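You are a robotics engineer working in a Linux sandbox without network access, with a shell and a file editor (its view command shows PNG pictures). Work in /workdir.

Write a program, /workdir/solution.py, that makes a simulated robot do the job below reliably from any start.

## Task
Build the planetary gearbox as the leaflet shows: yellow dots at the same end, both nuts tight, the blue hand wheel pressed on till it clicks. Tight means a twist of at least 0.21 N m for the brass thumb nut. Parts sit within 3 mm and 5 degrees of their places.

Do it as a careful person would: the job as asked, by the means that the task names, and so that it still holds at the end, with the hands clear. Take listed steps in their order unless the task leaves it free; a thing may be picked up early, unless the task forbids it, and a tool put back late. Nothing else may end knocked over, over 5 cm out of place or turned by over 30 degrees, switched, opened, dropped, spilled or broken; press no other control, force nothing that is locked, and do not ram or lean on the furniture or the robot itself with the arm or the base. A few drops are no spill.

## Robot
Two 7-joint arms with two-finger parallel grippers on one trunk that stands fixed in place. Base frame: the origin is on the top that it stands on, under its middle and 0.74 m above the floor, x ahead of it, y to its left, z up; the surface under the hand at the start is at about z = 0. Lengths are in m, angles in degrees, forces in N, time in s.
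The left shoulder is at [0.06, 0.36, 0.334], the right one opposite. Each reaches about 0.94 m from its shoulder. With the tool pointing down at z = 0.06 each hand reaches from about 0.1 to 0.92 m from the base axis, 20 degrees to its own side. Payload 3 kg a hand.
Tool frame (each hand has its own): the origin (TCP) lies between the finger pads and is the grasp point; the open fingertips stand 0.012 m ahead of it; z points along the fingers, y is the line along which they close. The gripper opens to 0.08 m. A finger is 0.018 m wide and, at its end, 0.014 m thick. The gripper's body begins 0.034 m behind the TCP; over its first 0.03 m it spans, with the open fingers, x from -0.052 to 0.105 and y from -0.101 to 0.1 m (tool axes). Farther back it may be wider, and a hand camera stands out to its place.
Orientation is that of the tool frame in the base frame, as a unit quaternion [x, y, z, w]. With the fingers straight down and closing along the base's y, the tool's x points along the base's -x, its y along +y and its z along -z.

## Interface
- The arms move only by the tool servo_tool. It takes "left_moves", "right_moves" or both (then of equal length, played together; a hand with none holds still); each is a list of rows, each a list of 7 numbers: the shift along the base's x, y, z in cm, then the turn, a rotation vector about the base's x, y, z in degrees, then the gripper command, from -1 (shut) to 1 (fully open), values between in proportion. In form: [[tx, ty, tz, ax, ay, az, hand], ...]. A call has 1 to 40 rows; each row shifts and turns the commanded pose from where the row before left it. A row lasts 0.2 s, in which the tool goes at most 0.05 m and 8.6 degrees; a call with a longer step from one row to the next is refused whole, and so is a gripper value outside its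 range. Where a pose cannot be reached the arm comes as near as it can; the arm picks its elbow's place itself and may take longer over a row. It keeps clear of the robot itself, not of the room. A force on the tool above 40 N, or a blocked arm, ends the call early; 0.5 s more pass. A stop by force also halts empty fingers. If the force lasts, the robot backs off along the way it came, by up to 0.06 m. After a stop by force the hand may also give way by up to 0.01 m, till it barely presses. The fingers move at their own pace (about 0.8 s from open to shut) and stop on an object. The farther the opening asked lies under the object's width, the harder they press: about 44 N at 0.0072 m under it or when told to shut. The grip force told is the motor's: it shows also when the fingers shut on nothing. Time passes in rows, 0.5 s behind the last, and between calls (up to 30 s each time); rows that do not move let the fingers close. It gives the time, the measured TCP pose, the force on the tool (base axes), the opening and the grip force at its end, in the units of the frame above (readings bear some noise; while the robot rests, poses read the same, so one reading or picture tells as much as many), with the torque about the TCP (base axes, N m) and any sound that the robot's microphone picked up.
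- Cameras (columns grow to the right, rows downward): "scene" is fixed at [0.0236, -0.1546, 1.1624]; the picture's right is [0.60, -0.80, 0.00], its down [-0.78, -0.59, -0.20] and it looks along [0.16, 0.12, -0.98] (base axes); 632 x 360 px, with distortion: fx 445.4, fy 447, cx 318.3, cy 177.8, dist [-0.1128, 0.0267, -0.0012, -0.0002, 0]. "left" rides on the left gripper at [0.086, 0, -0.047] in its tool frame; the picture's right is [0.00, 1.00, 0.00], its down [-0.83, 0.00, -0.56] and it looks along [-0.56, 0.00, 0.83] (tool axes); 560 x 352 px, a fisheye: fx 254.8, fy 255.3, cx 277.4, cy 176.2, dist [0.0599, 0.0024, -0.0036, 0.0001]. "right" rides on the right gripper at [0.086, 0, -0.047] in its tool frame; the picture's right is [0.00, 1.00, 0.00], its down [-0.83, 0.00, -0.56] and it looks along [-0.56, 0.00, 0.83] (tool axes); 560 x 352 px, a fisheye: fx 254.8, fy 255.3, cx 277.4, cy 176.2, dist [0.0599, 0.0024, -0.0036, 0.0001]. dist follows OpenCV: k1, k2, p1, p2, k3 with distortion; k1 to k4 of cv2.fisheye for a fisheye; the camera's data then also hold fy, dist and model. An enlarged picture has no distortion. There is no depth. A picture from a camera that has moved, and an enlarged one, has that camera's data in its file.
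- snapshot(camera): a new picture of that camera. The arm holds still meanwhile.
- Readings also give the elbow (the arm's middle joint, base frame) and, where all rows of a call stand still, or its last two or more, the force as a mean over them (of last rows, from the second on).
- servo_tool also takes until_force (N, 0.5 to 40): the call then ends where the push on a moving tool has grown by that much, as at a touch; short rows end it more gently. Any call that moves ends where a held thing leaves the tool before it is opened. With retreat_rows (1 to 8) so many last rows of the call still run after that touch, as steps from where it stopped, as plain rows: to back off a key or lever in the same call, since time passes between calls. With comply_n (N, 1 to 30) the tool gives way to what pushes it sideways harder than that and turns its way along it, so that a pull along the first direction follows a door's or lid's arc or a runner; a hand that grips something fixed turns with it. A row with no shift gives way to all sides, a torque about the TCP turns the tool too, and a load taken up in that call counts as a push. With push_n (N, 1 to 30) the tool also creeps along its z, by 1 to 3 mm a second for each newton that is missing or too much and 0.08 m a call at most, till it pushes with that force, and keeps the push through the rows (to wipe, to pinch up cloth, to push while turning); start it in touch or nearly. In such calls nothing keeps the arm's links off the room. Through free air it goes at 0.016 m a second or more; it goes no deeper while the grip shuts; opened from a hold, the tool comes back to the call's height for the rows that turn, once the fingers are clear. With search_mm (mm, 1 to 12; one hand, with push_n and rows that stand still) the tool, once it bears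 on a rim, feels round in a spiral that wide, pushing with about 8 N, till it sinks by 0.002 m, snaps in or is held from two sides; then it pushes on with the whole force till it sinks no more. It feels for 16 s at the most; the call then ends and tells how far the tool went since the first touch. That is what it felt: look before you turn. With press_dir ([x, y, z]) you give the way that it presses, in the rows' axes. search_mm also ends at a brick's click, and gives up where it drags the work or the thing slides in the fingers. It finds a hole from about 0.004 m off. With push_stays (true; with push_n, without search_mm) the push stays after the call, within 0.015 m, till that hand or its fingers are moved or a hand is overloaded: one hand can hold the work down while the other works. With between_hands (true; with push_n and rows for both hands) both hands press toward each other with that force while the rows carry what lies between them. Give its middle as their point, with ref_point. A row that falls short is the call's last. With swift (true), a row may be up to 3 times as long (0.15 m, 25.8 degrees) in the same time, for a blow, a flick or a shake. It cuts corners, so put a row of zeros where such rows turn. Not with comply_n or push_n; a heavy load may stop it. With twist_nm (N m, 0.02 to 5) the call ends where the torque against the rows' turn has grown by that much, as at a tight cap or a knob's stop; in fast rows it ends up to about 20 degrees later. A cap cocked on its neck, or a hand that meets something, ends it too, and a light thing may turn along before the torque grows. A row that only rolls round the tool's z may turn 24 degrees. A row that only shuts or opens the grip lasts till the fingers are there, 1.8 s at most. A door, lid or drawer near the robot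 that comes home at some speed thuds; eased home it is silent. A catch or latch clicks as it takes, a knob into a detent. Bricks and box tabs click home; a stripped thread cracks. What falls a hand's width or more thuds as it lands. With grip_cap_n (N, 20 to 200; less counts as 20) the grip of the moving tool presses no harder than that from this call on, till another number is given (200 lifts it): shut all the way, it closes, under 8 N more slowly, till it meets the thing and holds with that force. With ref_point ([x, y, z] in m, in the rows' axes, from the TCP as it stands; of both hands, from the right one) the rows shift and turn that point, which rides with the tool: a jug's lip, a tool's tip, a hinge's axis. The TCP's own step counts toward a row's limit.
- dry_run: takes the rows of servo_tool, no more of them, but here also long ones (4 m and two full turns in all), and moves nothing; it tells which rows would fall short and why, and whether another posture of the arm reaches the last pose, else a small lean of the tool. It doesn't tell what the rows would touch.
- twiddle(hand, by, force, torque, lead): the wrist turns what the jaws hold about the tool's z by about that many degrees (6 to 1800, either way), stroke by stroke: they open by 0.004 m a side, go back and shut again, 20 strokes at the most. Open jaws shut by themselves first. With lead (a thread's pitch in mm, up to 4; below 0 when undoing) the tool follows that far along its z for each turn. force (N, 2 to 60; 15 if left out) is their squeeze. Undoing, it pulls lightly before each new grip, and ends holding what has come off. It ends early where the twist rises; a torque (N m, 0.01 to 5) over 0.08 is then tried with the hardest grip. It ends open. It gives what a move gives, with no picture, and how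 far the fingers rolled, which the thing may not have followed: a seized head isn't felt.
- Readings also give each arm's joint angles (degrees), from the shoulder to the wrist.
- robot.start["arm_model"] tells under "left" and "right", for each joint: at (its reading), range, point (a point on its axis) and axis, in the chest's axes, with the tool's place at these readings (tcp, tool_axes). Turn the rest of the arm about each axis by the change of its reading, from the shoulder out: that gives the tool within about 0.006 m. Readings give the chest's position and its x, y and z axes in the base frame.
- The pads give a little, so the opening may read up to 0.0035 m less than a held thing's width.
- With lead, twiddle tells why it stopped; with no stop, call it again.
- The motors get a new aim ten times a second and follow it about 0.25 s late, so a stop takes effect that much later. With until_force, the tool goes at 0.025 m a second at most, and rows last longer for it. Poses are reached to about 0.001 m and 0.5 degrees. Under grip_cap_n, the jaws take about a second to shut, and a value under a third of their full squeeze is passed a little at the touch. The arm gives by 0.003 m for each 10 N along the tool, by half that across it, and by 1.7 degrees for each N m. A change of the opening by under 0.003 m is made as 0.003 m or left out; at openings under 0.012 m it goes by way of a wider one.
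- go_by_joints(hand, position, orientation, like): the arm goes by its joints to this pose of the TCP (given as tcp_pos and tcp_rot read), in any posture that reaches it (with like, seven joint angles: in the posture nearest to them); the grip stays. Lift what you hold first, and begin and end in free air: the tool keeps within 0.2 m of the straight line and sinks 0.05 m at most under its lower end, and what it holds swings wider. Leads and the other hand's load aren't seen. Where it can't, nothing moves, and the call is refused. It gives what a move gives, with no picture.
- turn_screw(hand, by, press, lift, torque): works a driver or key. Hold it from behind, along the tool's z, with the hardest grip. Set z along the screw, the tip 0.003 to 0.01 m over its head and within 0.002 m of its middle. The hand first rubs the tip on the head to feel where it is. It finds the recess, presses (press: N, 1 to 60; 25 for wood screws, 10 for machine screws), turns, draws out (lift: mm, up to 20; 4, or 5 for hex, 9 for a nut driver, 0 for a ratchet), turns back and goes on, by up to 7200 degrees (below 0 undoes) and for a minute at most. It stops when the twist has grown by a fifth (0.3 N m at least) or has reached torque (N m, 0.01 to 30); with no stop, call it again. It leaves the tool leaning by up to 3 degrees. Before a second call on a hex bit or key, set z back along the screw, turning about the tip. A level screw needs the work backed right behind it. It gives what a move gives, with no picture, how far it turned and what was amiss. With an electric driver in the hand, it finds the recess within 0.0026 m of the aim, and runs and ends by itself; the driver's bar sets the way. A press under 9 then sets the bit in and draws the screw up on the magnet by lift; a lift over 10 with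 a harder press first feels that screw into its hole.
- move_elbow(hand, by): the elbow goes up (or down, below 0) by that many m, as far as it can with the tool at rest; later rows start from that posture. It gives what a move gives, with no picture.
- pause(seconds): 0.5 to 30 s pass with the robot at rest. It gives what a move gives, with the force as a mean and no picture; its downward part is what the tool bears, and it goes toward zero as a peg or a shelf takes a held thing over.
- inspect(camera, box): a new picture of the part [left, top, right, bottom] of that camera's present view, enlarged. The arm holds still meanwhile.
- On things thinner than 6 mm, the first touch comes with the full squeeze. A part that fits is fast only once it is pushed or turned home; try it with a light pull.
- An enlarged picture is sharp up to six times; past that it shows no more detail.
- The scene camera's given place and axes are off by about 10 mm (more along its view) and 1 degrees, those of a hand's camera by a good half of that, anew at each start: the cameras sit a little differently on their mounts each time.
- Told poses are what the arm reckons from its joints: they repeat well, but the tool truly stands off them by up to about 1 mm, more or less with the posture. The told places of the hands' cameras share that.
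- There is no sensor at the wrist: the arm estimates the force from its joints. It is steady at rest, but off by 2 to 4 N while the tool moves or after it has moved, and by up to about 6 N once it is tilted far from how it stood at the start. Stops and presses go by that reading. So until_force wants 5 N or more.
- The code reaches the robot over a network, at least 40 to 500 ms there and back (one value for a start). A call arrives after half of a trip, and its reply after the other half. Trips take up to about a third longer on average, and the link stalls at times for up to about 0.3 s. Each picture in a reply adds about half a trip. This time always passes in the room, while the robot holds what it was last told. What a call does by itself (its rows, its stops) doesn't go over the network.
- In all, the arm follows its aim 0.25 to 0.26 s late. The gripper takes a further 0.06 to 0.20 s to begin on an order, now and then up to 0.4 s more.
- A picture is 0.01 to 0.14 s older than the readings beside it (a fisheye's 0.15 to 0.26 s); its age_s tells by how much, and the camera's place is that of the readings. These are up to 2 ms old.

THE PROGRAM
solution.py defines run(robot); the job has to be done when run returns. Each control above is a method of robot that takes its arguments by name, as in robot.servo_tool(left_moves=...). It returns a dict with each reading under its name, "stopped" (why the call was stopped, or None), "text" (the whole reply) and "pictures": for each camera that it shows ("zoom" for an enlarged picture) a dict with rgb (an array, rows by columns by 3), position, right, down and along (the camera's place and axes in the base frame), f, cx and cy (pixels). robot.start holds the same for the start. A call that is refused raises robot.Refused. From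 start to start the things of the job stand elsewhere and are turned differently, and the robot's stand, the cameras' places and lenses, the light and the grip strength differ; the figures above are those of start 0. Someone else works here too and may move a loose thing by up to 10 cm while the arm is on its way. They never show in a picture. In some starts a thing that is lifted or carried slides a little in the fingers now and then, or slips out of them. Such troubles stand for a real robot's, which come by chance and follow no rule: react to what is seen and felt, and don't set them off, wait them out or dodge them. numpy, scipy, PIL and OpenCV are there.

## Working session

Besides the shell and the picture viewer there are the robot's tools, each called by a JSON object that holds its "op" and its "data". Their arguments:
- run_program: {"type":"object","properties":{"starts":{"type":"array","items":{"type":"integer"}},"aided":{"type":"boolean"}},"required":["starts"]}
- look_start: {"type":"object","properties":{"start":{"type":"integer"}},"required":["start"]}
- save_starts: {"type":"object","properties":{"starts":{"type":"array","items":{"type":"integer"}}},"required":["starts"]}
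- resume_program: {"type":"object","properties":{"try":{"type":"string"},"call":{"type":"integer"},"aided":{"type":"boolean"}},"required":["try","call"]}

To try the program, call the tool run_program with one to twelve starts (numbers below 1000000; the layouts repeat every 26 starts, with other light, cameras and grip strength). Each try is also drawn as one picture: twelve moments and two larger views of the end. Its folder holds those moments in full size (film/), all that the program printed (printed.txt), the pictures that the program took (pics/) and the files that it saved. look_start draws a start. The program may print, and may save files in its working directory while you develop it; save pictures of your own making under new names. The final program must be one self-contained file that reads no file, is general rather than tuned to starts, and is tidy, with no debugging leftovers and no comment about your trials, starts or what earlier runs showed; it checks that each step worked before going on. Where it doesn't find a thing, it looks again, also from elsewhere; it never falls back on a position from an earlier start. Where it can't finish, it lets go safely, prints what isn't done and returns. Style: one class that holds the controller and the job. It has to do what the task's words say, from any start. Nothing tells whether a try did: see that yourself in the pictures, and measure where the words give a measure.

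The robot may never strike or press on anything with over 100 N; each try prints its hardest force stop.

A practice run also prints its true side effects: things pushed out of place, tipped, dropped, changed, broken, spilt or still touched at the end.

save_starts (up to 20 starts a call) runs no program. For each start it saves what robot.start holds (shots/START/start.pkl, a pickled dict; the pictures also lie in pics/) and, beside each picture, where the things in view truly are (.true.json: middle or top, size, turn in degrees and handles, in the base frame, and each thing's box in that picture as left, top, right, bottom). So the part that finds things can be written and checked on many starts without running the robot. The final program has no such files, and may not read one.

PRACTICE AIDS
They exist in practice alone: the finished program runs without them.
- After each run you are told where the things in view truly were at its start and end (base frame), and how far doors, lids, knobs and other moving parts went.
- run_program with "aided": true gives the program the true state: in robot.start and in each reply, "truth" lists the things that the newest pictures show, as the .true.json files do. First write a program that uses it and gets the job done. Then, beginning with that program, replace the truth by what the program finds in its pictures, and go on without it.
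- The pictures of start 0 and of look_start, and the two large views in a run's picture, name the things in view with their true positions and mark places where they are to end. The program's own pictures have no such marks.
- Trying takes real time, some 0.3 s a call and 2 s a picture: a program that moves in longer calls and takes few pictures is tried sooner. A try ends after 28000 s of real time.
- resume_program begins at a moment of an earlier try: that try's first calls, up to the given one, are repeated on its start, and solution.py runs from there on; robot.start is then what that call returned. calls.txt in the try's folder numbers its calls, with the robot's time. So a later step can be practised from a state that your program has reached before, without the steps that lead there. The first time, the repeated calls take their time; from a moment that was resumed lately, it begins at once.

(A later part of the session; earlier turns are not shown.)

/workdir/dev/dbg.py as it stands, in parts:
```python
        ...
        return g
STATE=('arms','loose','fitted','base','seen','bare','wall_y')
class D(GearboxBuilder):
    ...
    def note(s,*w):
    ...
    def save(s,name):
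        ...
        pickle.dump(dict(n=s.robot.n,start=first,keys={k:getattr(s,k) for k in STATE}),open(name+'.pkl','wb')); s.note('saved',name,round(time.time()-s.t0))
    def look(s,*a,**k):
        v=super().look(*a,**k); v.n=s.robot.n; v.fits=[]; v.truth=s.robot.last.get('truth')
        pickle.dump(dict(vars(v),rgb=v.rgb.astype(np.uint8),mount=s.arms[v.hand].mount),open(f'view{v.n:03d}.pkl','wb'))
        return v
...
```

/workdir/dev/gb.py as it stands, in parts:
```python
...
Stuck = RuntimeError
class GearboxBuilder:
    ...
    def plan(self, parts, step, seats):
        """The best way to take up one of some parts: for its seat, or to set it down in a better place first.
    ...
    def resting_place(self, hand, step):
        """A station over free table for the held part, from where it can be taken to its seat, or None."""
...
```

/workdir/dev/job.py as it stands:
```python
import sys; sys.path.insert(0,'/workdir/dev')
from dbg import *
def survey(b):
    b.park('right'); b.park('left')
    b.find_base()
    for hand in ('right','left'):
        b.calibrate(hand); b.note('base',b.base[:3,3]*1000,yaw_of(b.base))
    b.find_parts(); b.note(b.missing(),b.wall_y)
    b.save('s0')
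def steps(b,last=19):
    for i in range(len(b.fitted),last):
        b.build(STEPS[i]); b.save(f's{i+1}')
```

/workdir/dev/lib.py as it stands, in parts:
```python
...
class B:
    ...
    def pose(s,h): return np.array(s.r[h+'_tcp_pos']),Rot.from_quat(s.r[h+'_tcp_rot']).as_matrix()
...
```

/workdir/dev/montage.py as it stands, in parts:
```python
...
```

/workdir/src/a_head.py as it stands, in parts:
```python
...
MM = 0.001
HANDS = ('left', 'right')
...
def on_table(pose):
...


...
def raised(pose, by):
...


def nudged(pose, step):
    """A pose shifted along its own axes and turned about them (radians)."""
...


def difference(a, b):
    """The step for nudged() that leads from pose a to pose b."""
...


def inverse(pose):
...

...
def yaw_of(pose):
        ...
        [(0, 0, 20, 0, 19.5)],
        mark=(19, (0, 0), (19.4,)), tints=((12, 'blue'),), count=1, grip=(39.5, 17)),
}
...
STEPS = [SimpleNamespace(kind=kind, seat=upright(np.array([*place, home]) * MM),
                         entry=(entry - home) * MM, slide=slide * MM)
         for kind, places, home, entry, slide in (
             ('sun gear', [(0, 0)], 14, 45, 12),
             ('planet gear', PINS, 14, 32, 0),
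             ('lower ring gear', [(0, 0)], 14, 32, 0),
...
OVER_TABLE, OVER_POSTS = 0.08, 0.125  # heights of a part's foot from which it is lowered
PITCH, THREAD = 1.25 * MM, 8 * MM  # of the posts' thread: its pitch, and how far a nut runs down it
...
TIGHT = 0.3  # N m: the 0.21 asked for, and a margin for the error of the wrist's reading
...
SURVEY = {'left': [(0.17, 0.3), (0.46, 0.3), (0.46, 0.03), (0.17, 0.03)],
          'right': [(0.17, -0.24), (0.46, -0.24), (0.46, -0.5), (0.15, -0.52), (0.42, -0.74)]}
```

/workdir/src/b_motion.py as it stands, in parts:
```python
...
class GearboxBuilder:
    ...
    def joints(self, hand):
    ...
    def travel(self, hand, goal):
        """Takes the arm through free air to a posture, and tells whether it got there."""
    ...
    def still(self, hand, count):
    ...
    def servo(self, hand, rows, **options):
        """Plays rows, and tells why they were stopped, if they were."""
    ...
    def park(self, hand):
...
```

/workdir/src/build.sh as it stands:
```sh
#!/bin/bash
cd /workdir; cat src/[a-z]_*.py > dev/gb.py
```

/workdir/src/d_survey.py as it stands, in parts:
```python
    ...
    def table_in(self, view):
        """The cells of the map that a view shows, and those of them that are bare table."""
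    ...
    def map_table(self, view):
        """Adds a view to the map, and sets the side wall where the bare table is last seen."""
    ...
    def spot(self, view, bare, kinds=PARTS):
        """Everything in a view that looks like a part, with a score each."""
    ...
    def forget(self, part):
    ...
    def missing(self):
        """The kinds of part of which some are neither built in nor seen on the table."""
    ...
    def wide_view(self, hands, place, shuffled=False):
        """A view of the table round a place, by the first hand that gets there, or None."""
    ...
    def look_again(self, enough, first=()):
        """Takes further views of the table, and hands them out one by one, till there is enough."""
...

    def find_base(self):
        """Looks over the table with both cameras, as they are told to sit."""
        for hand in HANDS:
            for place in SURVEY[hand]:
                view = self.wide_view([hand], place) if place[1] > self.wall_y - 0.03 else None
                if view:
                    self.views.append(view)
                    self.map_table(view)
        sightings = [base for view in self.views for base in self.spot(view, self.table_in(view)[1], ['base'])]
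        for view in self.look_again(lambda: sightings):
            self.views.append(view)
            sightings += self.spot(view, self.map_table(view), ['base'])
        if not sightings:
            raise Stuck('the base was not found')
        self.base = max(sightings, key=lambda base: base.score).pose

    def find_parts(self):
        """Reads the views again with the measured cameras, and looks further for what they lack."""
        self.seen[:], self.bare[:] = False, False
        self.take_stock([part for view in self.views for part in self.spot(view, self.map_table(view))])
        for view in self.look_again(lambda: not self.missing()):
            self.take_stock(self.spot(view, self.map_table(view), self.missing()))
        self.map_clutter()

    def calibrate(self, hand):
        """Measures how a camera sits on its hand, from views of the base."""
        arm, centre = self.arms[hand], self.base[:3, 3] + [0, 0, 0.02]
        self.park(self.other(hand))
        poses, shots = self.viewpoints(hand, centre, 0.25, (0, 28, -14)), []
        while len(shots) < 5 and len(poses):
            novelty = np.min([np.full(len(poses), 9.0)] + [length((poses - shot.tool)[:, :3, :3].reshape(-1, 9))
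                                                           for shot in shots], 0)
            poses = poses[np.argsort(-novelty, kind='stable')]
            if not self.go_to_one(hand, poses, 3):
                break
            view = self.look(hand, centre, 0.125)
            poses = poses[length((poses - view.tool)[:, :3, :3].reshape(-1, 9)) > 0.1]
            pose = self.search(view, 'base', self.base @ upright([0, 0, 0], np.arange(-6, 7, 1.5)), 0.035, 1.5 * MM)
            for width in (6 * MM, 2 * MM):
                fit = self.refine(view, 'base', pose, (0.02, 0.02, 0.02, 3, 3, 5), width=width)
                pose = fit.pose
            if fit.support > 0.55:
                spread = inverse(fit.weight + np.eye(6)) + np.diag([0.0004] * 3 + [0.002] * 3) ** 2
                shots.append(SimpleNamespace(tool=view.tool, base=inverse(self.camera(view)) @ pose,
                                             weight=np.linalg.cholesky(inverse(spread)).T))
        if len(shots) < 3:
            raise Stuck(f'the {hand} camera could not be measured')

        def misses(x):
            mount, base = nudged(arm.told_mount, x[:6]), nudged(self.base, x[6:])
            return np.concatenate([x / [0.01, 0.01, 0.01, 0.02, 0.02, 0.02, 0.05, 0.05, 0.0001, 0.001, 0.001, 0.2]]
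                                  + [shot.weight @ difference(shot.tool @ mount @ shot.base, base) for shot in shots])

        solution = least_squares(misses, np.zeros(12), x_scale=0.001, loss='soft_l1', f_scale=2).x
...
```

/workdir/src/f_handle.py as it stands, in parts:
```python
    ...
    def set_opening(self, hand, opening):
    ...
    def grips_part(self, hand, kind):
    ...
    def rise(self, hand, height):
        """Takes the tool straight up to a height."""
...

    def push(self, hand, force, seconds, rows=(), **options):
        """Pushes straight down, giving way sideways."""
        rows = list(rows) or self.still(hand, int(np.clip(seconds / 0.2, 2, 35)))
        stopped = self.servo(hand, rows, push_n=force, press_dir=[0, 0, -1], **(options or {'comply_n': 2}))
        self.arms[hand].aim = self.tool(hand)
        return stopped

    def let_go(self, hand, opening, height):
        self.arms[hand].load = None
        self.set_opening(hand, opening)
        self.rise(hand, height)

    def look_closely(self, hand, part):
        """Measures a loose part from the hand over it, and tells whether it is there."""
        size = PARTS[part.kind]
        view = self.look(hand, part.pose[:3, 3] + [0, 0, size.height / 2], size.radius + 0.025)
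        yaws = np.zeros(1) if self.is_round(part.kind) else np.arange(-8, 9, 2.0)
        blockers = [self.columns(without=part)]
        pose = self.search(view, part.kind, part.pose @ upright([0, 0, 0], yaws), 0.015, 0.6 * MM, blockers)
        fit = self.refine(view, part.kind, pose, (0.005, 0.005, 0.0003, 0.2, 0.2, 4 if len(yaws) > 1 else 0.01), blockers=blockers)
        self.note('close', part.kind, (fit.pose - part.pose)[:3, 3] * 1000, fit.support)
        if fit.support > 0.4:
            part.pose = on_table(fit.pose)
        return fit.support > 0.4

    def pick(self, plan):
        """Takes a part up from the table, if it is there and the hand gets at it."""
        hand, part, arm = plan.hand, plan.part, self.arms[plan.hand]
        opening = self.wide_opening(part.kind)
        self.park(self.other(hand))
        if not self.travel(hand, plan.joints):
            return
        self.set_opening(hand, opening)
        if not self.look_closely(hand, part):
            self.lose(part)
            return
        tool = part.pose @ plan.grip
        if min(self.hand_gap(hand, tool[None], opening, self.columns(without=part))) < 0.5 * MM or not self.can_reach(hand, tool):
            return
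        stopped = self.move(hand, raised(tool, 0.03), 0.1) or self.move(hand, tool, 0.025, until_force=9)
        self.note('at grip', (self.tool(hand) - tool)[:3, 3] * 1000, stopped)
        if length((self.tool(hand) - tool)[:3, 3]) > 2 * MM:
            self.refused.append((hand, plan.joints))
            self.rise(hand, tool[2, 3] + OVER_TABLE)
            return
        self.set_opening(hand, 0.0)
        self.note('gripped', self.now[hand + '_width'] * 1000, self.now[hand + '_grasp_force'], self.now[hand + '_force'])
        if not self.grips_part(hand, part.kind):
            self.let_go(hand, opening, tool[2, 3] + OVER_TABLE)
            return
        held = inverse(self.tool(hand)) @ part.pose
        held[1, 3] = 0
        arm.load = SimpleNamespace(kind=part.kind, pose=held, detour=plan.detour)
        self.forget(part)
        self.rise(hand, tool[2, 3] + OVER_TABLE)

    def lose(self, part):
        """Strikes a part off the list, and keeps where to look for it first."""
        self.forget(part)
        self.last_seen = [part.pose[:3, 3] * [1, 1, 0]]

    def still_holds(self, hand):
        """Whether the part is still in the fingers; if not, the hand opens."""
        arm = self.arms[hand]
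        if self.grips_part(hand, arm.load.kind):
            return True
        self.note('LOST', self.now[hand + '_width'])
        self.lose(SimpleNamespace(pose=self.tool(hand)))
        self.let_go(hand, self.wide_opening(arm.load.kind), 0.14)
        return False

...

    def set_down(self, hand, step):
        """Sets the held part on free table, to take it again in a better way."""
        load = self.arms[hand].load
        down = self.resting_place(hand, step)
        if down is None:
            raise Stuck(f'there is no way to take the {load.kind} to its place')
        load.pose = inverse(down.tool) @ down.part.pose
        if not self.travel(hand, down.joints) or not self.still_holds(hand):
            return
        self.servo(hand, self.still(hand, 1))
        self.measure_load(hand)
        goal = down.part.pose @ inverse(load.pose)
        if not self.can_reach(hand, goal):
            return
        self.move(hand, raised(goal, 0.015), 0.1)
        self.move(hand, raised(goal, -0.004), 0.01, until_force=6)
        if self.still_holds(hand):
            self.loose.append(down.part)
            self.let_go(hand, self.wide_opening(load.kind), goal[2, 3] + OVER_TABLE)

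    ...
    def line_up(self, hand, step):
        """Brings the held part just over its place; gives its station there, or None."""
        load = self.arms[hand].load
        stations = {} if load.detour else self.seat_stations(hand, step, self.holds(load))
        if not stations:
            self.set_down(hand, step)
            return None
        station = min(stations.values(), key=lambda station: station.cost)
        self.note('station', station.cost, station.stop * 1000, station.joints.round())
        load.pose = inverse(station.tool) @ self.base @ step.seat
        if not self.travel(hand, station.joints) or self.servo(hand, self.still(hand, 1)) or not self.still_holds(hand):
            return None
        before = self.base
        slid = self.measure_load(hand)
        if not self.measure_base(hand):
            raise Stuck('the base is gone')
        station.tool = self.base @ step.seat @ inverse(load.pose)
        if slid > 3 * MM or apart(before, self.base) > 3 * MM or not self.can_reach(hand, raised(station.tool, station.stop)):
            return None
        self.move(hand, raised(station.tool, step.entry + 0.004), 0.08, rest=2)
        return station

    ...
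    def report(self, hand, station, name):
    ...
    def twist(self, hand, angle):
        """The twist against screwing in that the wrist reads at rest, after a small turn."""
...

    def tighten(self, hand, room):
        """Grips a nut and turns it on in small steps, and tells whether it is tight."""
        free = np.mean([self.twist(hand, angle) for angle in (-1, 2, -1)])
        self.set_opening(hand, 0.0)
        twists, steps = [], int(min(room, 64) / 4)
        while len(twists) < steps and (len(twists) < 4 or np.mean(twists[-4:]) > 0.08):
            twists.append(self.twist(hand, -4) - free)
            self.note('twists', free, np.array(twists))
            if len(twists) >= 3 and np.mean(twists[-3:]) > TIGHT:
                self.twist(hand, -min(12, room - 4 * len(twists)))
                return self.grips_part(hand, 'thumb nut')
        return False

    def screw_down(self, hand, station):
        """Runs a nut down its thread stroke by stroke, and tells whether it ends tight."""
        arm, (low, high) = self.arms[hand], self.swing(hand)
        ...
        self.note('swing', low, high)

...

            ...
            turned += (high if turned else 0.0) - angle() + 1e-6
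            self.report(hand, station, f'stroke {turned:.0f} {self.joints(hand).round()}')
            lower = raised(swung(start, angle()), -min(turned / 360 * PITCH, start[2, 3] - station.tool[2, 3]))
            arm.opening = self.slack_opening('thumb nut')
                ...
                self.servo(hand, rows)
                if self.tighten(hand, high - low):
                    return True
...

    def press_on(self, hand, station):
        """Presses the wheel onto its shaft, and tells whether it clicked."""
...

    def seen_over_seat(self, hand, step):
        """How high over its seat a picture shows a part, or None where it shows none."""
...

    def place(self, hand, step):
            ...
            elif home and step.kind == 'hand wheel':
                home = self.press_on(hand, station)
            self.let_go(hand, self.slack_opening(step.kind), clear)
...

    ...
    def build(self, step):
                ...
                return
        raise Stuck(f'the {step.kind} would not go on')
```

```bash
cd /workdir; R=runs/037_start0; tail -n +17 $R/log.txt | cut -c1-200 ; tail -3 $R/printed.txt
```

```text
[578 816s 67r] down0 [-0.42  0.4   7.48 -0.31 -0.17 -0.31] [-1.3, -1.0, 6.5] [0.15, -0.14, 0.07] 26.2
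[578 816s 67r] swing -128.0 136.0
[579 818s 74r] stroke 128 [ 39.  -1.   4. 163.   1.  18.  85.] [ -0.22  -0.     7.08  -0.24  -0.3  127.83] [1.6, -0.9, 5.0] [0.15, -0.18, -0.07] 26.2
[581 826s 90r] stroke 392 [ 33.  -0.  10. 163.  -0.  17.  86.] [  0.28  -0.2    4.08   0.26  -0.43 128.09] [5.9, -1.1, -0.2] [0.11, 0.1, -0.09] 26.6
[583 835s 110r] stroke 656 [ 29.   0.  14. 163.  -0.  17.  86.] [ -0.12  -0.3    3.48   0.05  -0.62 128.09] [3.8, -0.4, -0.1] [0.07, -0.12, 0.02] 27.0
[585 843s 126r] stroke 920 [ 26.   0.  17. 163.  -1.  16.  87.] [ -0.72   0.4    2.58   0.15  -0.52 128.35] [0.4, 0.3, -0.6] [0.28, 0.13, -0.03] 27.0
[587 851s 160r] stroke 1185 [ 25.   0.  18. 163.  -1.  16.  87.] [ -0.12   0.2    1.78   0.15  -0.52 128.35] [2.4, 3.7, 0.2] [-0.22, 0.0, -0.07] 26.2
[589 859s 197r] stroke 1449 [ 24.   1.  19. 163.  -2.  16.  87.] [ -0.22   0.3    0.68   0.15  -0.52 128.35] [4.5, 2.3, 0.1] [-0.01, 0.05, -0.07] 26.2
[591 866s 232r] stroke 1713 [ 23.   1.  19. 163.  -2.  16.  87.] [ -0.02   0.1   -0.72   0.27  -0.23 128.35] [2.3, 0.8, -0.5] [0.27, -0.03, 0.04] 27.0
[593 874s 266r] stroke 1978 [ 23.   1.  19. 163.  -2.  16.  87.] [ -0.32   0.2   -0.72   0.14  -0.73 128.34] [2.6, 2.9, -0.2] [0.04, 0.01, -0.05] 27.0
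[595 879s 299r]   stop: stopped in row 11 (right hand): the torque grew by the amount asked; the commanded pose is now 
[595 882s 299r] stroke 2171 [ 21.   1.  21. 163.  -2.  16.  17.] [-1.12  0.2  -2.22  0.16  0.05 57.61] [-2.4, -2.4, 0.4] [0.1, -0.02, -0.02] 26.6
[601 890s 319r] twists -0.05 [0.1]
[602 892s 326r] twists -0.05 [0.1  0.16]
[603 893s 333r] twists -0.05 [0.1  0.16 0.13]
[604 894s 339r] twists -0.05 [0.1  0.16 0.13 0.21]
[605 895s 346r] twists -0.05 [0.1  0.16 0.13 0.21 0.24]
[606 896s 354r] twists -0.05 [0.1  0.16 0.13 0.21 0.24 0.04]
[607 897s 362r] twists -0.05 [0.1  0.16 0.13 0.21 0.24 0.04 0.16]
[608 898s 368r] twists -0.05 [ 0.1   0.16  0.13  0.21  0.24  0.04  0.16 -0.15]
[609 898s 374r]   stop: stopped in row 2 (right hand): the torque grew by the amount asked; the commanded pose is now t
[609 900s 374r] stroke 2214 [  18.    1.   25.  163.   -1.   17. -135.] [  0.98   0.4    0.08   0.07   0.04 -93.61] [-2.4, -0.9, 2.5] [0.17, 0.05, -0.27] 26.2
[615 907s 394r] twists -0.06 [-0.]
[616 908s 401r] twists -0.06 [-0.    0.03]
[617 909s 407r] twists -0.06 [-0.    0.03  0.09]
[618 910s 415r] twists -0.06 [-0.    0.03  0.09  0.42]
[619 912s 423r] twists -0.06 [-0.    0.03  0.09  0.42  0.43]
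[623 915s 437r] seated [-0.42 -0.02  0.54 -0.16 -0.03 -0.  ] 0.95
[623 915s 437r] saved s18 437
[625 919s 442r] close hand wheel [0. 0. 0.] 0.0
[629 924s 449r] close hand wheel [ 0.72  0.46 -0.02] 0.76
[634 930s 455r] close hand wheel [0.38 0.64 0.03] 0.75
[634 930s 456r] PLAN hand wheel left 1.06 False [317.39 -37.34] [ 47.  14.   9. 142.  -5.  24. -59.]
[639 935s 462r] close hand wheel [ 0.08 -0.93 -0.06] 0.86
[642 938s 465r] at grip [0.03 0.87 0.2 ] None
[643 940s 466r] gripped 37.6 43.8 [0.1, -0.2, 1.2]
[644 941s 469r] saved wheel 469
[644 941s 469r] station 0.43 0.0 [ 59.  23.   5. 117.  -3.  40. -59.]
[648 945s 478r] in hand [ 0.33 -0.06  0.09 -0.07 -0.12  0.  ] 0.71
[649 945s 479r] base [-0.28 -0.57 -0.05 -0.06  0.01  0.1 ] 1.0
[651 947s 482r] above [-0.34 -0.3  17.79 -0.03 -0.15  0.27] [0.7, 1.9, 0.1] [-0.3, 0.05, 0.19] 37.6
[652 949s 491r] down0 [-0.44 -0.1   0.89 -0.03 -0.15  0.27] [1.7, 1.1, 1.2] [-0.21, -0.01, 0.18] 37.6
[653 951s 507r] press15 [ 0.26 -1.3   0.79 -0.14  0.31  0.16] [1.6, 2.2, 14.0] [-0.17, 0.12, 0.17] 37.6
[653 951s 507r] {'stopped': None, 'time_s': 951.3}
[654 951s 526r]   SOUND heard snap
[654 954s 526r] press22 [ 0.26 -0.9  -0.31 -0.29  0.1   0.16] [1.0, 0.3, 19.3] [-0.05, 0.09, 0.14] 37.6
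[654 954s 526r] {'stopped': None, 'time_s': 953.5, 'heard': 'snap'}
[655 956s 542r] press30 [ 0.26 -1.   -0.41 -0.23 -0.    0.16] [0.3, 2.5, 29.4] [0.0, 0.15, 0.15] 37.6
[655 956s 542r] {'stopped': None, 'time_s': 955.6}
[658 959s 558r] seated [ 0.72  0.5   0.31 -0.32 -0.02  0.  ] 0.63
[659 959s 560r] base [ 0.06  0.11  0.02 -0.05  0.02 -0.01] 1.0
[663 964s 594r] down0 [  0.25   1.87 -11.61   0.43   0.21  -0.26] [2.2, -0.3, 5.6] [-0.15, 0.1, 0.16] 37.2
[664 966s 610r] press15 [  0.35   1.67 -11.71   0.48   0.11  -0.26] [1.5, 1.7, 15.5] [-0.09, 0.2, 0.13] 37.2
[664 966s 610r] {'stopped': None, 'time_s': 966.4}
[665 968s 624r] press22 [  0.45   1.27 -11.81   0.58   0.16  -0.26] [0.7, 3.3, 21.9] [-0.04, 0.3, 0.11] 37.2
[665 968s 624r] {'stopped': None, 'time_s': 968.5}
[666 971s 658r] press30 [  0.85   0.87 -12.11   0.54  -0.25  -0.36] [0.8, 3.8, 29.6] [-0.13, 0.15, 0.11] 37.2
[666 971s 658r] {'stopped': None, 'time_s': 970.6}
[669 974s 684r] seated [ 0.33  0.5  -0.01  0.03  0.1  -0.  ] 0.75
[670 974s 685r] base [ 0.18 -0.02 -0.01 -0.05  0.02 -0.  ] 1.0
[674 980s 720r] down0 [  0.49   2.25 -11.81   0.27   0.26   0.15] [2.3, 1.7, 7.6] [-0.15, -0.02, 0.14] 37.2
[675 982s 732r] press15 [  0.39   1.85 -11.81   0.23   0.11   0.15] [1.3, 1.8, 15.4] [-0.07, 0.08, 0.15] 37.2
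[675 982s 732r] {'stopped': None, 'time_s': 981.6}
[676 984s 745r] press22 [  0.89   1.35 -12.01   0.84  -0.09   0.26] [0.8, 4.0, 21.7] [-0.18, 0.14, 0.11] 37.2
[676 984s 745r] {'stopped': None, 'time_s': 983.8}
[677 986s 758r] press30 [  1.09   0.85 -11.91   0.8   -0.24   0.26] [-0.7, 3.5, 30.5] [-0.25, -0.04, 0.16] 37.2
[677 986s 758r] {'stopped': None, 'time_s': 986.0}
[680 989s 771r] seated [-0.02  0.06  0.12  0.06  0.12  0.  ] 0.77
[681 989s 772r] base [-0.12 -0.06  0.11 -0.02 -0.   -0.  ] 1.0
[685 994s 807r] down0 [  0.14   1.92 -11.91   0.53   0.52  -0.11] [1.2, 1.5, 7.0] [-0.29, -0.11, 0.07] 37.2
[686 996s 821r] press15 [  0.44   1.52 -11.71   0.63   0.32  -0.11] [-1.9, 3.1, 15.7] [-0.15, -0.03, 0.06] 37.2
[686 996s 821r] {'stopped': None, 'time_s': 996.4}
[687 999s 837r] press22 [  0.84   1.12 -11.91   0.89   0.07  -0.11] [-0.7, 2.0, 20.8] [-0.29, -0.01, 0.12] 37.2
[687 999s 837r] {'stopped': None, 'time_s': 998.6}
[688 1001s 875r] press30 [  1.14   0.92 -12.31   0.54   0.01  -0.11] [-1.1, 3.4, 28.4] [-0.36, -0.12, 0.14] 37.2
[688 1001s 875r] {'stopped': None, 'time_s': 1000.7}
[691 1004s 900r] seated [-0.29  0.49 -0.5  -0.    0.11  0.  ] 0.78
[692 1004s 902r] base [-0.34  0.18 -0.05 -0.06  0.03 -0.01] 1.0
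  File "/workdir/dev/gb.py", line 1511, in place
    raise Stuck(f'the {step.kind} does not go home')
RuntimeError: the hand wheel does not go home
```

```bash
cd /workdir; R=runs/037_start0; python dev/montage.py dev/m.png 3 0.9 $R/fit625.jpg $R/fit629.jpg $R/fit634.jpg $R/fit639.jpg $R/fit648.jpg $R/fit658.jpg
```

```text
(no output)
```

View /workdir/dev/m.png

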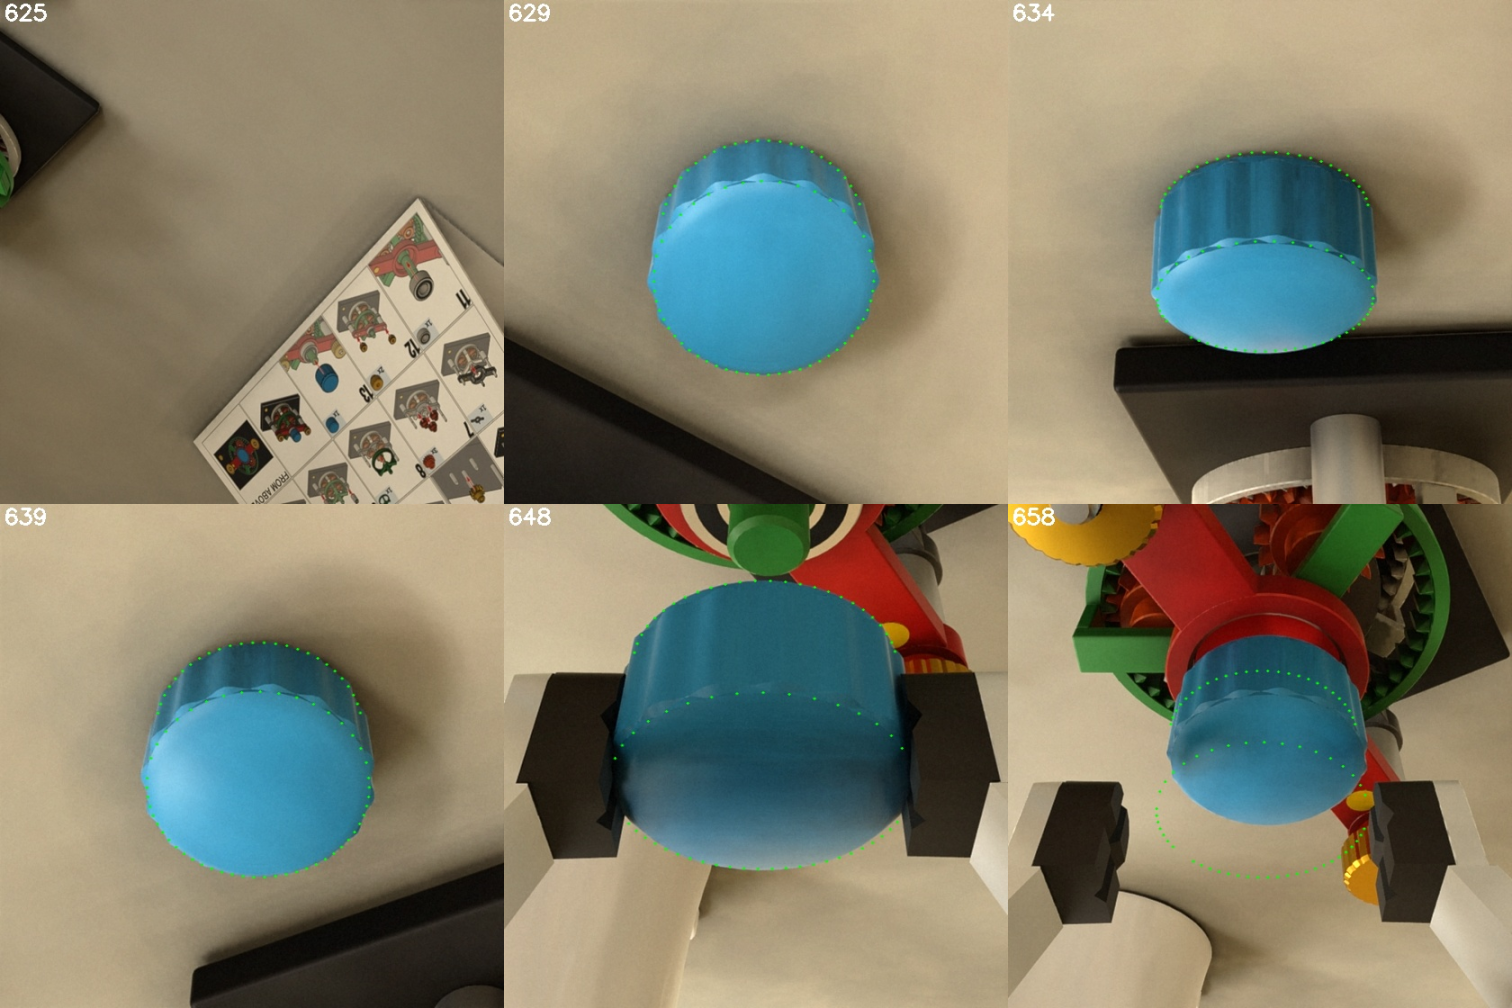

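```bash
cd /workdir; grep -h calib runs/*/log.txt | cut -c1-160 | awk '{print $NF}' | tr '\n' ' '
python - <<'E'
def sub(f,a,b):
    s=open(f).read(); assert s.count(a)==1,(f,a,s.count(a)); open(f,'w').write(s.replace(a,b))
def cut(f,a,b,new):
    s=open(f).read(); i=s.index(a); j=s.index(b,i) if b else len(s); open(f,'w').write(s[:i]+new+s[j:])
f='src/a_head.py'
sub(f,"TIGHT =","GIVE = 0.3 * MM  # how far the arm gives for each N\nTIGHT =")
sub(f,"grip=(39.5, 17)","grip=(39, 17)")
sub(f,"87, 101","86.6, 101")
f='src/f_handle.py'
cut(f,"    def push(self","    def look_closely",'''    def push(self, hand, force, seconds, rows=(), **options):
        """Pushes straight down, giving way sideways."""
        rows = list(rows) or self.still(hand, int(np.clip(seconds / 0.2, 2, 35)))
        if not self.servo(hand, rows, push_n=force, press_dir=[0, 0, -1], **(options or {'comply_n': 2})):
            self.arms[hand].aim = raised(self.tool(hand), -GIVE * max(self.now[hand + '_force'][2], 0.0))

    def let_go(self, hand, opening, height):
        """Eases any push, opens the fingers and takes them straight up to a height."""
        arm, tool = self.arms[hand], self.tool(hand)
        eased = raised(arm.aim, max(tool[2, 3] - arm.aim[2, 3], 0.0))
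        rows = self.rows(hand, eased) + self.still(hand, 1)
        arm.load, arm.opening = None, opening
        self.servo(hand, rows + self.still(hand, 2))
        self.rise(hand, height)
        arm.aim = self.tool(hand)

''')
sub(f,"detour=plan.detour)\n","detour=plan.detour,\n                                   source=SimpleNamespace(joints=plan.joints, tool=tool, part=part))\n")
sub(f,"            self.lose(part)\n            return\n","            self.forget(part)\n            self.last_seen = [part.pose[:3, 3]]\n            return\n")
cut(f,"    def lose(self","    def still_holds","")
sub(f,"        self.lose(SimpleNamespace(pose=self.tool(hand)))\n","        self.last_seen = list(np.linspace(self.tool(hand)[:3, 3] * [1, 1, 0], arm.load.source.part.pose[:3, 3], 3))\n")
cut(f,"    def set_down(self","        if not self.travel(hand, down.joints)",'''    def set_down(self, hand, down):
        """Sets the held part on the table at a station."""
        load = self.arms[hand].load
        load.pose = inverse(down.tool) @ down.part.pose
''')
sub(f,'''            self.set_down(hand, step)
            return None''','''            down = self.resting_place(hand, step)
            if down is None:
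                raise Stuck(f'there is no way to take the {load.kind} to its place')
            self.set_down(hand, down)
            return None''')
sub(f,'''            raise Stuck('the base is gone')
''','''            self.find_base([self.base[:3, 3]])
            return None
''')
cut(f,"    def tighten(self","    def screw_down",'''    def tighten(self, hand, room, near_end):
        """Grips a nut and turns it on in small steps, and tells whether it is tight."""
        free = np.mean([self.twist(hand, angle) for angle in (-1, 2, -1)])
        self.set_opening(hand, 0.0)
        step = min(6.0, room / 4)
        twists, steps = [], int(min(room, 120) / step)
        while len(twists) < steps and (near_end or len(twists) < 3 or np.mean(twists[-3:]) > 0.08):
            twists.append(self.twist(hand, -step) - free)
            if len(twists) >= 3 and np.mean(twists[-3:]) > TIGHT:
                self.twist(hand, -min(12, room - step * len(twists)))
                self.note('twists', free, np.array(twists), self.now[hand + '_wrist_torque'])
                return self.grips_part(hand, 'thumb nut')
        self.note('twists', free, np.array(twists))
        return False

''')
sub(f,"self.tighten(hand, high - low)","self.tighten(hand, high - low, turned > 360 * (THREAD / PITCH - 0.8))")
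sub(f,"            self.report(hand, station, f'stroke {turned:.0f} {self.joints(hand).round()}')\n","            if resists or turned < 300: self.report(hand, station, f'stroke {turned:.0f} {self.joints(hand).round()}')\n")
cut(f,"    def press_on(self","    def seen_over_seat",'''    def press_on(self, hand):
        """Presses the wheel onto its shaft, and tells whether it clicked."""
        for force in (25, 30):
            self.push(hand, force, 1.6, comply_n=4)
            self.note('press', self.now[hand + '_force'], self.now.get('heard'))
            if any(sound in str(self.now.get('heard')) for sound in ('snap', 'click')):
                return True
        return False

''')
sub(f,"self.press_on(hand, station)","self.press_on(hand)")
sub(f,'''        raise Stuck(f'the {step.kind} would not go on')''','''        raise Stuck(f'the {step.kind} would not go on')

    def survey(self):
        """Finds the base, measures both cameras on it, and finds the parts."""
        self.look_over_table()
        self.find_base()
        for hand in HANDS[::-1]:
            self.calibrate(hand)
        self.find_parts()

    def withdraw(self):
        """Puts back what a hand still holds, and takes both hands clear."""
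        for hand in HANDS:
            arm = self.arms[hand]
            self.refused = []
            if arm.load:
                self.rise(hand, OVER_POSTS + 0.03)
                self.set_down(hand, arm.load.source)
            if not arm.load and not arm.opening:
                self.let_go(hand, 0.08, self.tool(hand)[2, 3] + 0.05)
        for hand in HANDS:
            self.park(hand)

    def work(self):
        """Does the whole job, or tells what is left of it."""
        try:
            self.survey()
            for step in STEPS:
                self.build(step)
            print('The gearbox is built: both nuts are tight and the hand wheel has clicked.')
        except (Stuck, self.robot.Refused) as trouble:
            left = ', '.join(step.kind for step in STEPS[len(self.fitted):])
            print(f'Stopped, because {trouble}. Not done: {left}.')
        self.withdraw()
''')
f='src/d_survey.py'
cut(f,"    def find_base(self","    def find_parts",'''    def look_over_table(self):
        """Takes wide views with both cameras, as they are told to sit."""
        for hand in HANDS:
            for place in SURVEY[hand]:
                view = self.wide_view([hand], place) if place[1] > self.wall_y - 0.03 else None
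                if view:
                    self.views.append(view)
                    self.map_table(view)

    def find_base(self, near=()):
        """Finds the base in the wide views or, when it has been moved, in new ones near its old place."""
        sightings = [base for view in ([] if near else self.views)
                     for base in self.spot(view, self.table_in(view)[1], ['base'])]
        for view in self.look_again(lambda: sightings, near):
            self.views.append(view)
            sightings += self.spot(view, self.map_table(view), ['base'])
        if not sightings:
            raise Stuck('the base was not found')
        self.base = max(sightings, key=lambda base: base.score).pose
        self.note('base found', self.base[:3, 3] * 1000, yaw_of(self.base))

''')
sub(f,'''    def calibrate(self, hand):
        """Measures how a camera sits on its hand, from views of the base."""
        arm, centre = self.arms[hand], self.base[:3, 3] + [0, 0, 0.02]
''','''    def shots_of_base(self, hand):
        """The base's pose in a camera's axes, seen from unlike tool poses."""
        centre = self.base[:3, 3] + [0, 0, 0.02]
''')
sub(f,"        while len(shots) < 5 and len(poses):\n","        for attempt in range(8):\n            if len(shots) == 5 or not len(poses):\n                break\n")
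cut(f,"        if len(shots) < 3:",None,'''        return shots

    def calibrate(self, hand):
        """Measures how a camera sits on its hand, from views of the base."""
        arm = self.arms[hand]

        def misses(x, shots):
            mount, base = nudged(arm.told_mount, x[:6]), nudged(self.base, x[6:])
            return np.concatenate([x / [0.01, 0.01, 0.01, 0.02, 0.02, 0.02, 0.05, 0.05, 0.0001, 0.001, 0.001, 0.2]]
                                  + [shot.weight @ difference(shot.tool @ mount @ shot.base, base) for shot in shots])

        for attempt in range(3):
            shots = self.shots_of_base(hand)
            fit = least_squares(misses, np.zeros(12), x_scale=0.001, loss='soft_l1', f_scale=2, args=[shots])
            self.note('calib', hand, len(shots), (fit.x * 1000).round(1), np.abs(fit.fun).max().round(1))
            if len(shots) >= (4 if attempt == 0 else 3) and np.abs(fit.fun).max() < 6:
                arm.mount, self.base = nudged(arm.told_mount, fit.x[:6]), on_table(nudged(self.base, fit.x[6:]))
                return
            self.find_base([self.base[:3, 3]])
        raise Stuck(f'the {hand} camera could not be measured')
''')
f='dev/dbg.py'
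sub(f,"    def look(s,*a,**k):",'''    def survey(s):
        if s.base is None: super().survey(); s.note('survey',s.missing(),s.wall_y,s.base[:2,3]*1000,yaw_of(s.base)); s.save('s0')
    def build(s,step):
        i=[k for k,x in enumerate(STEPS) if x is step][0]
        if i<len(s.fitted): return
        if i>=getattr(s,'last',99): raise Stuck('dev stop')
        super().build(step); s.save(f's{i+1}')
    def look(s,*a,**k):''')
sub(f,"v.truth=s.robot.last.get('truth')","pass")
sub(f,"STATE=('arms',","STATE=('last_seen','arms',")
E
bash src/build.sh
cat > solution.py <<'E'
import sys; sys.path.insert(0,'/workdir/dev')
from job import *
def run(robot):
    D(robot).work()
E
```

```text
3.3 3.6 7.2 4.3 6.5 2.8 0.4 0.7 
```

{"op": "run_program", "data": {"starts": [1,2], "aided": true}}

```text
start 1: the program ran to its end; ended at 314 s after 169 calls; force stops 0; side effects: none; picture: runs/038_start1/film.png
truly, at the start (base frame, m): gearbox base middle [0.285, -0.088, 0.049], turned -65.0 degrees; sun gear middle [0.267, 0.075, 0.01], turned 101.0 degrees; planet gear middle [0.141, 0.089, 0.01], turned -65.0 degrees; planet gear middle [0.175, 0.148, 0.01], turned 20.0 degrees; planet gear middle [0.184, 0.207, 0.01], turned 21.0 degrees; planet gear middle [0.233, 0.146, 0.01], turned -3.0 degrees; planet gear middle [0.354, 0.18, 0.01], turned -141.0 degrees; planet gear middle [0.323, 0.247, 0.01], turned -153.0 degrees; lower ring gear middle [0.467, 0.224, 0.032], turned -132.0 degrees; upper ring gear middle [0.316, -0.436, 0.027], turned 28.0 degrees; pin bridge middle [0.442, -0.03, 0.013], turned -78.0 degrees; bearing bridge middle [0.43, -0.209, 0.004], turned -93.0 degrees; spacer sleeve middle [0.122, -0.142, 0.013], turned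 84.0 degrees; spacer sleeve middle [0.44, -0.351, 0.013], turned 55.0 degrees; spacer sleeve middle [0.197, -0.326, 0.013], turned -65.0 degrees; spacer sleeve middle [0.186, -0.23, 0.013], turned -145.0 degrees
truly, at the end (base frame, m): gearbox base middle [0.285, -0.088, 0.049], turned -65.0 degrees; sun gear middle [0.285, -0.088, 0.024], turned 109.0 degrees; planet gear middle [0.301, -0.065, 0.031], turned -168.0 degrees; planet gear middle [0.175, 0.148, 0.01], turned 20.0 degrees; planet gear middle [0.184, 0.207, 0.01], turned 21.0 degrees; planet gear middle [0.233, 0.146, 0.01], turned -3.0 degrees; planet gear middle [0.296, -0.112, 0.024], turned 133.0 degrees; planet gear middle [0.323, 0.247, 0.01], turned -153.0 degrees; lower ring gear middle [0.467, 0.224, 0.032], turned -132.0 degrees; upper ring gear middle [0.316, -0.436, 0.027], turned 28.0 degrees; pin bridge middle [0.442, -0.03, 0.013], turned -78.0 degrees; bearing bridge middle [0.43, -0.209, 0.004], turned -93.0 degrees; spacer sleeve middle [0.122, -0.142, 0.013], turned 84.0 degrees; spacer sleeve middle [0.44, -0.351, 0.013], turned 55.0 degrees; spacer sleeve middle [0.197, -0.326, 0.013], turned -65.0 degrees; spacer sleeve middle [0.186, -0.23, 0.013], turned -145.0 degrees
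Stopped, because the planet gear does not go home. Not done: planet gear, planet gear, lower ring gear, spacer sleeve, spacer sleeve, pin bridge, planet gear, planet gear, planet gear, upper ring gear, spacer sleeve, spacer sleeve, bearing bridge, ball bearing, thumb nut, thumb nut, hand wheel.

start 2: the program ran to its end; ended at 2165 s after 1066 calls; force stops 0; side effects: none; picture: runs/038_start2/film.png
truly, at the start (base frame, m): gearbox base middle [0.289, -0.074, 0.049], turned 6.0 degrees; sun gear middle [0.155, 0.055, 0.01], turned 98.0 degrees; planet gear middle [0.106, -0.011, 0.01], turned 99.0 degrees; planet gear middle [0.079, 0.138, 0.01], turned 78.0 degrees; planet gear middle [0.149, 0.226, 0.01], turned 35.0 degrees; planet gear middle [0.283, 0.074, 0.01], turned 156.0 degrees; planet gear middle [0.341, 0.193, 0.01], turned -21.0 degrees; planet gear middle [0.367, 0.258, 0.01], turned -17.0 degrees; lower ring gear middle [0.478, 0.198, 0.032], turned 31.0 degrees; upper ring gear middle [0.554, -0.407, 0.027], turned 63.0 degrees; pin bridge middle [0.457, -0.027, 0.013], turned -90.0 degrees; bearing bridge middle [0.41, -0.197, 0.004], turned 11.0 degrees; spacer sleeve middle [0.374, -0.383, 0.013], turned -117.0 degrees; spacer sleeve middle [0.182, -0.289, 0.013], turned -93.0 degrees; spacer sleeve middle [0.331, -0.268, 0.013], turned 41.0 degrees; spacer sleeve middle [0.236, -0.211, 0.013], turned 172.0 degrees
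truly, at the end (base frame, m): gearbox base middle [0.293, -0.07, 0.049], turned 5.0 degrees; planet gear middle [0.282, -0.094, 0.056], turned 138.0 degrees; planet gear middle [0.32, -0.067, 0.056], turned -30.0 degrees; planet gear middle [0.277, -0.048, 0.056], turned 67.0 degrees; planet gear middle [0.319, -0.068, 0.024], turned 154.0 degrees; planet gear middle [0.278, -0.048, 0.024], turned -61.0 degrees; planet gear middle [0.282, -0.094, 0.024], turned -62.0 degrees; lower ring gear middle [0.293, -0.07, 0.046], turned -11.0 degrees; upper ring gear middle [0.293, -0.07, 0.073], turned 113.0 degrees; pin bridge middle [0.297, -0.069, 0.052], turned 5.0 degrees; bearing bridge middle [0.297, -0.069, 0.076], turned 5.0 degrees; spacer sleeve middle [0.362, -0.063, 0.059], turned 15.0 degrees; spacer sleeve middle [0.231, -0.075, 0.059], turned -146.0 degrees; spacer sleeve middle [0.231, -0.075, 0.026], turned 34.0 degrees; spacer sleeve middle [0.362, -0.064, 0.026], turned 176.0 degrees; ball bearing middle [0.293, -0.07, 0.08], turned -30.0 degrees
The gearbox is built: both nuts are tight and the hand wheel has clicked.
```

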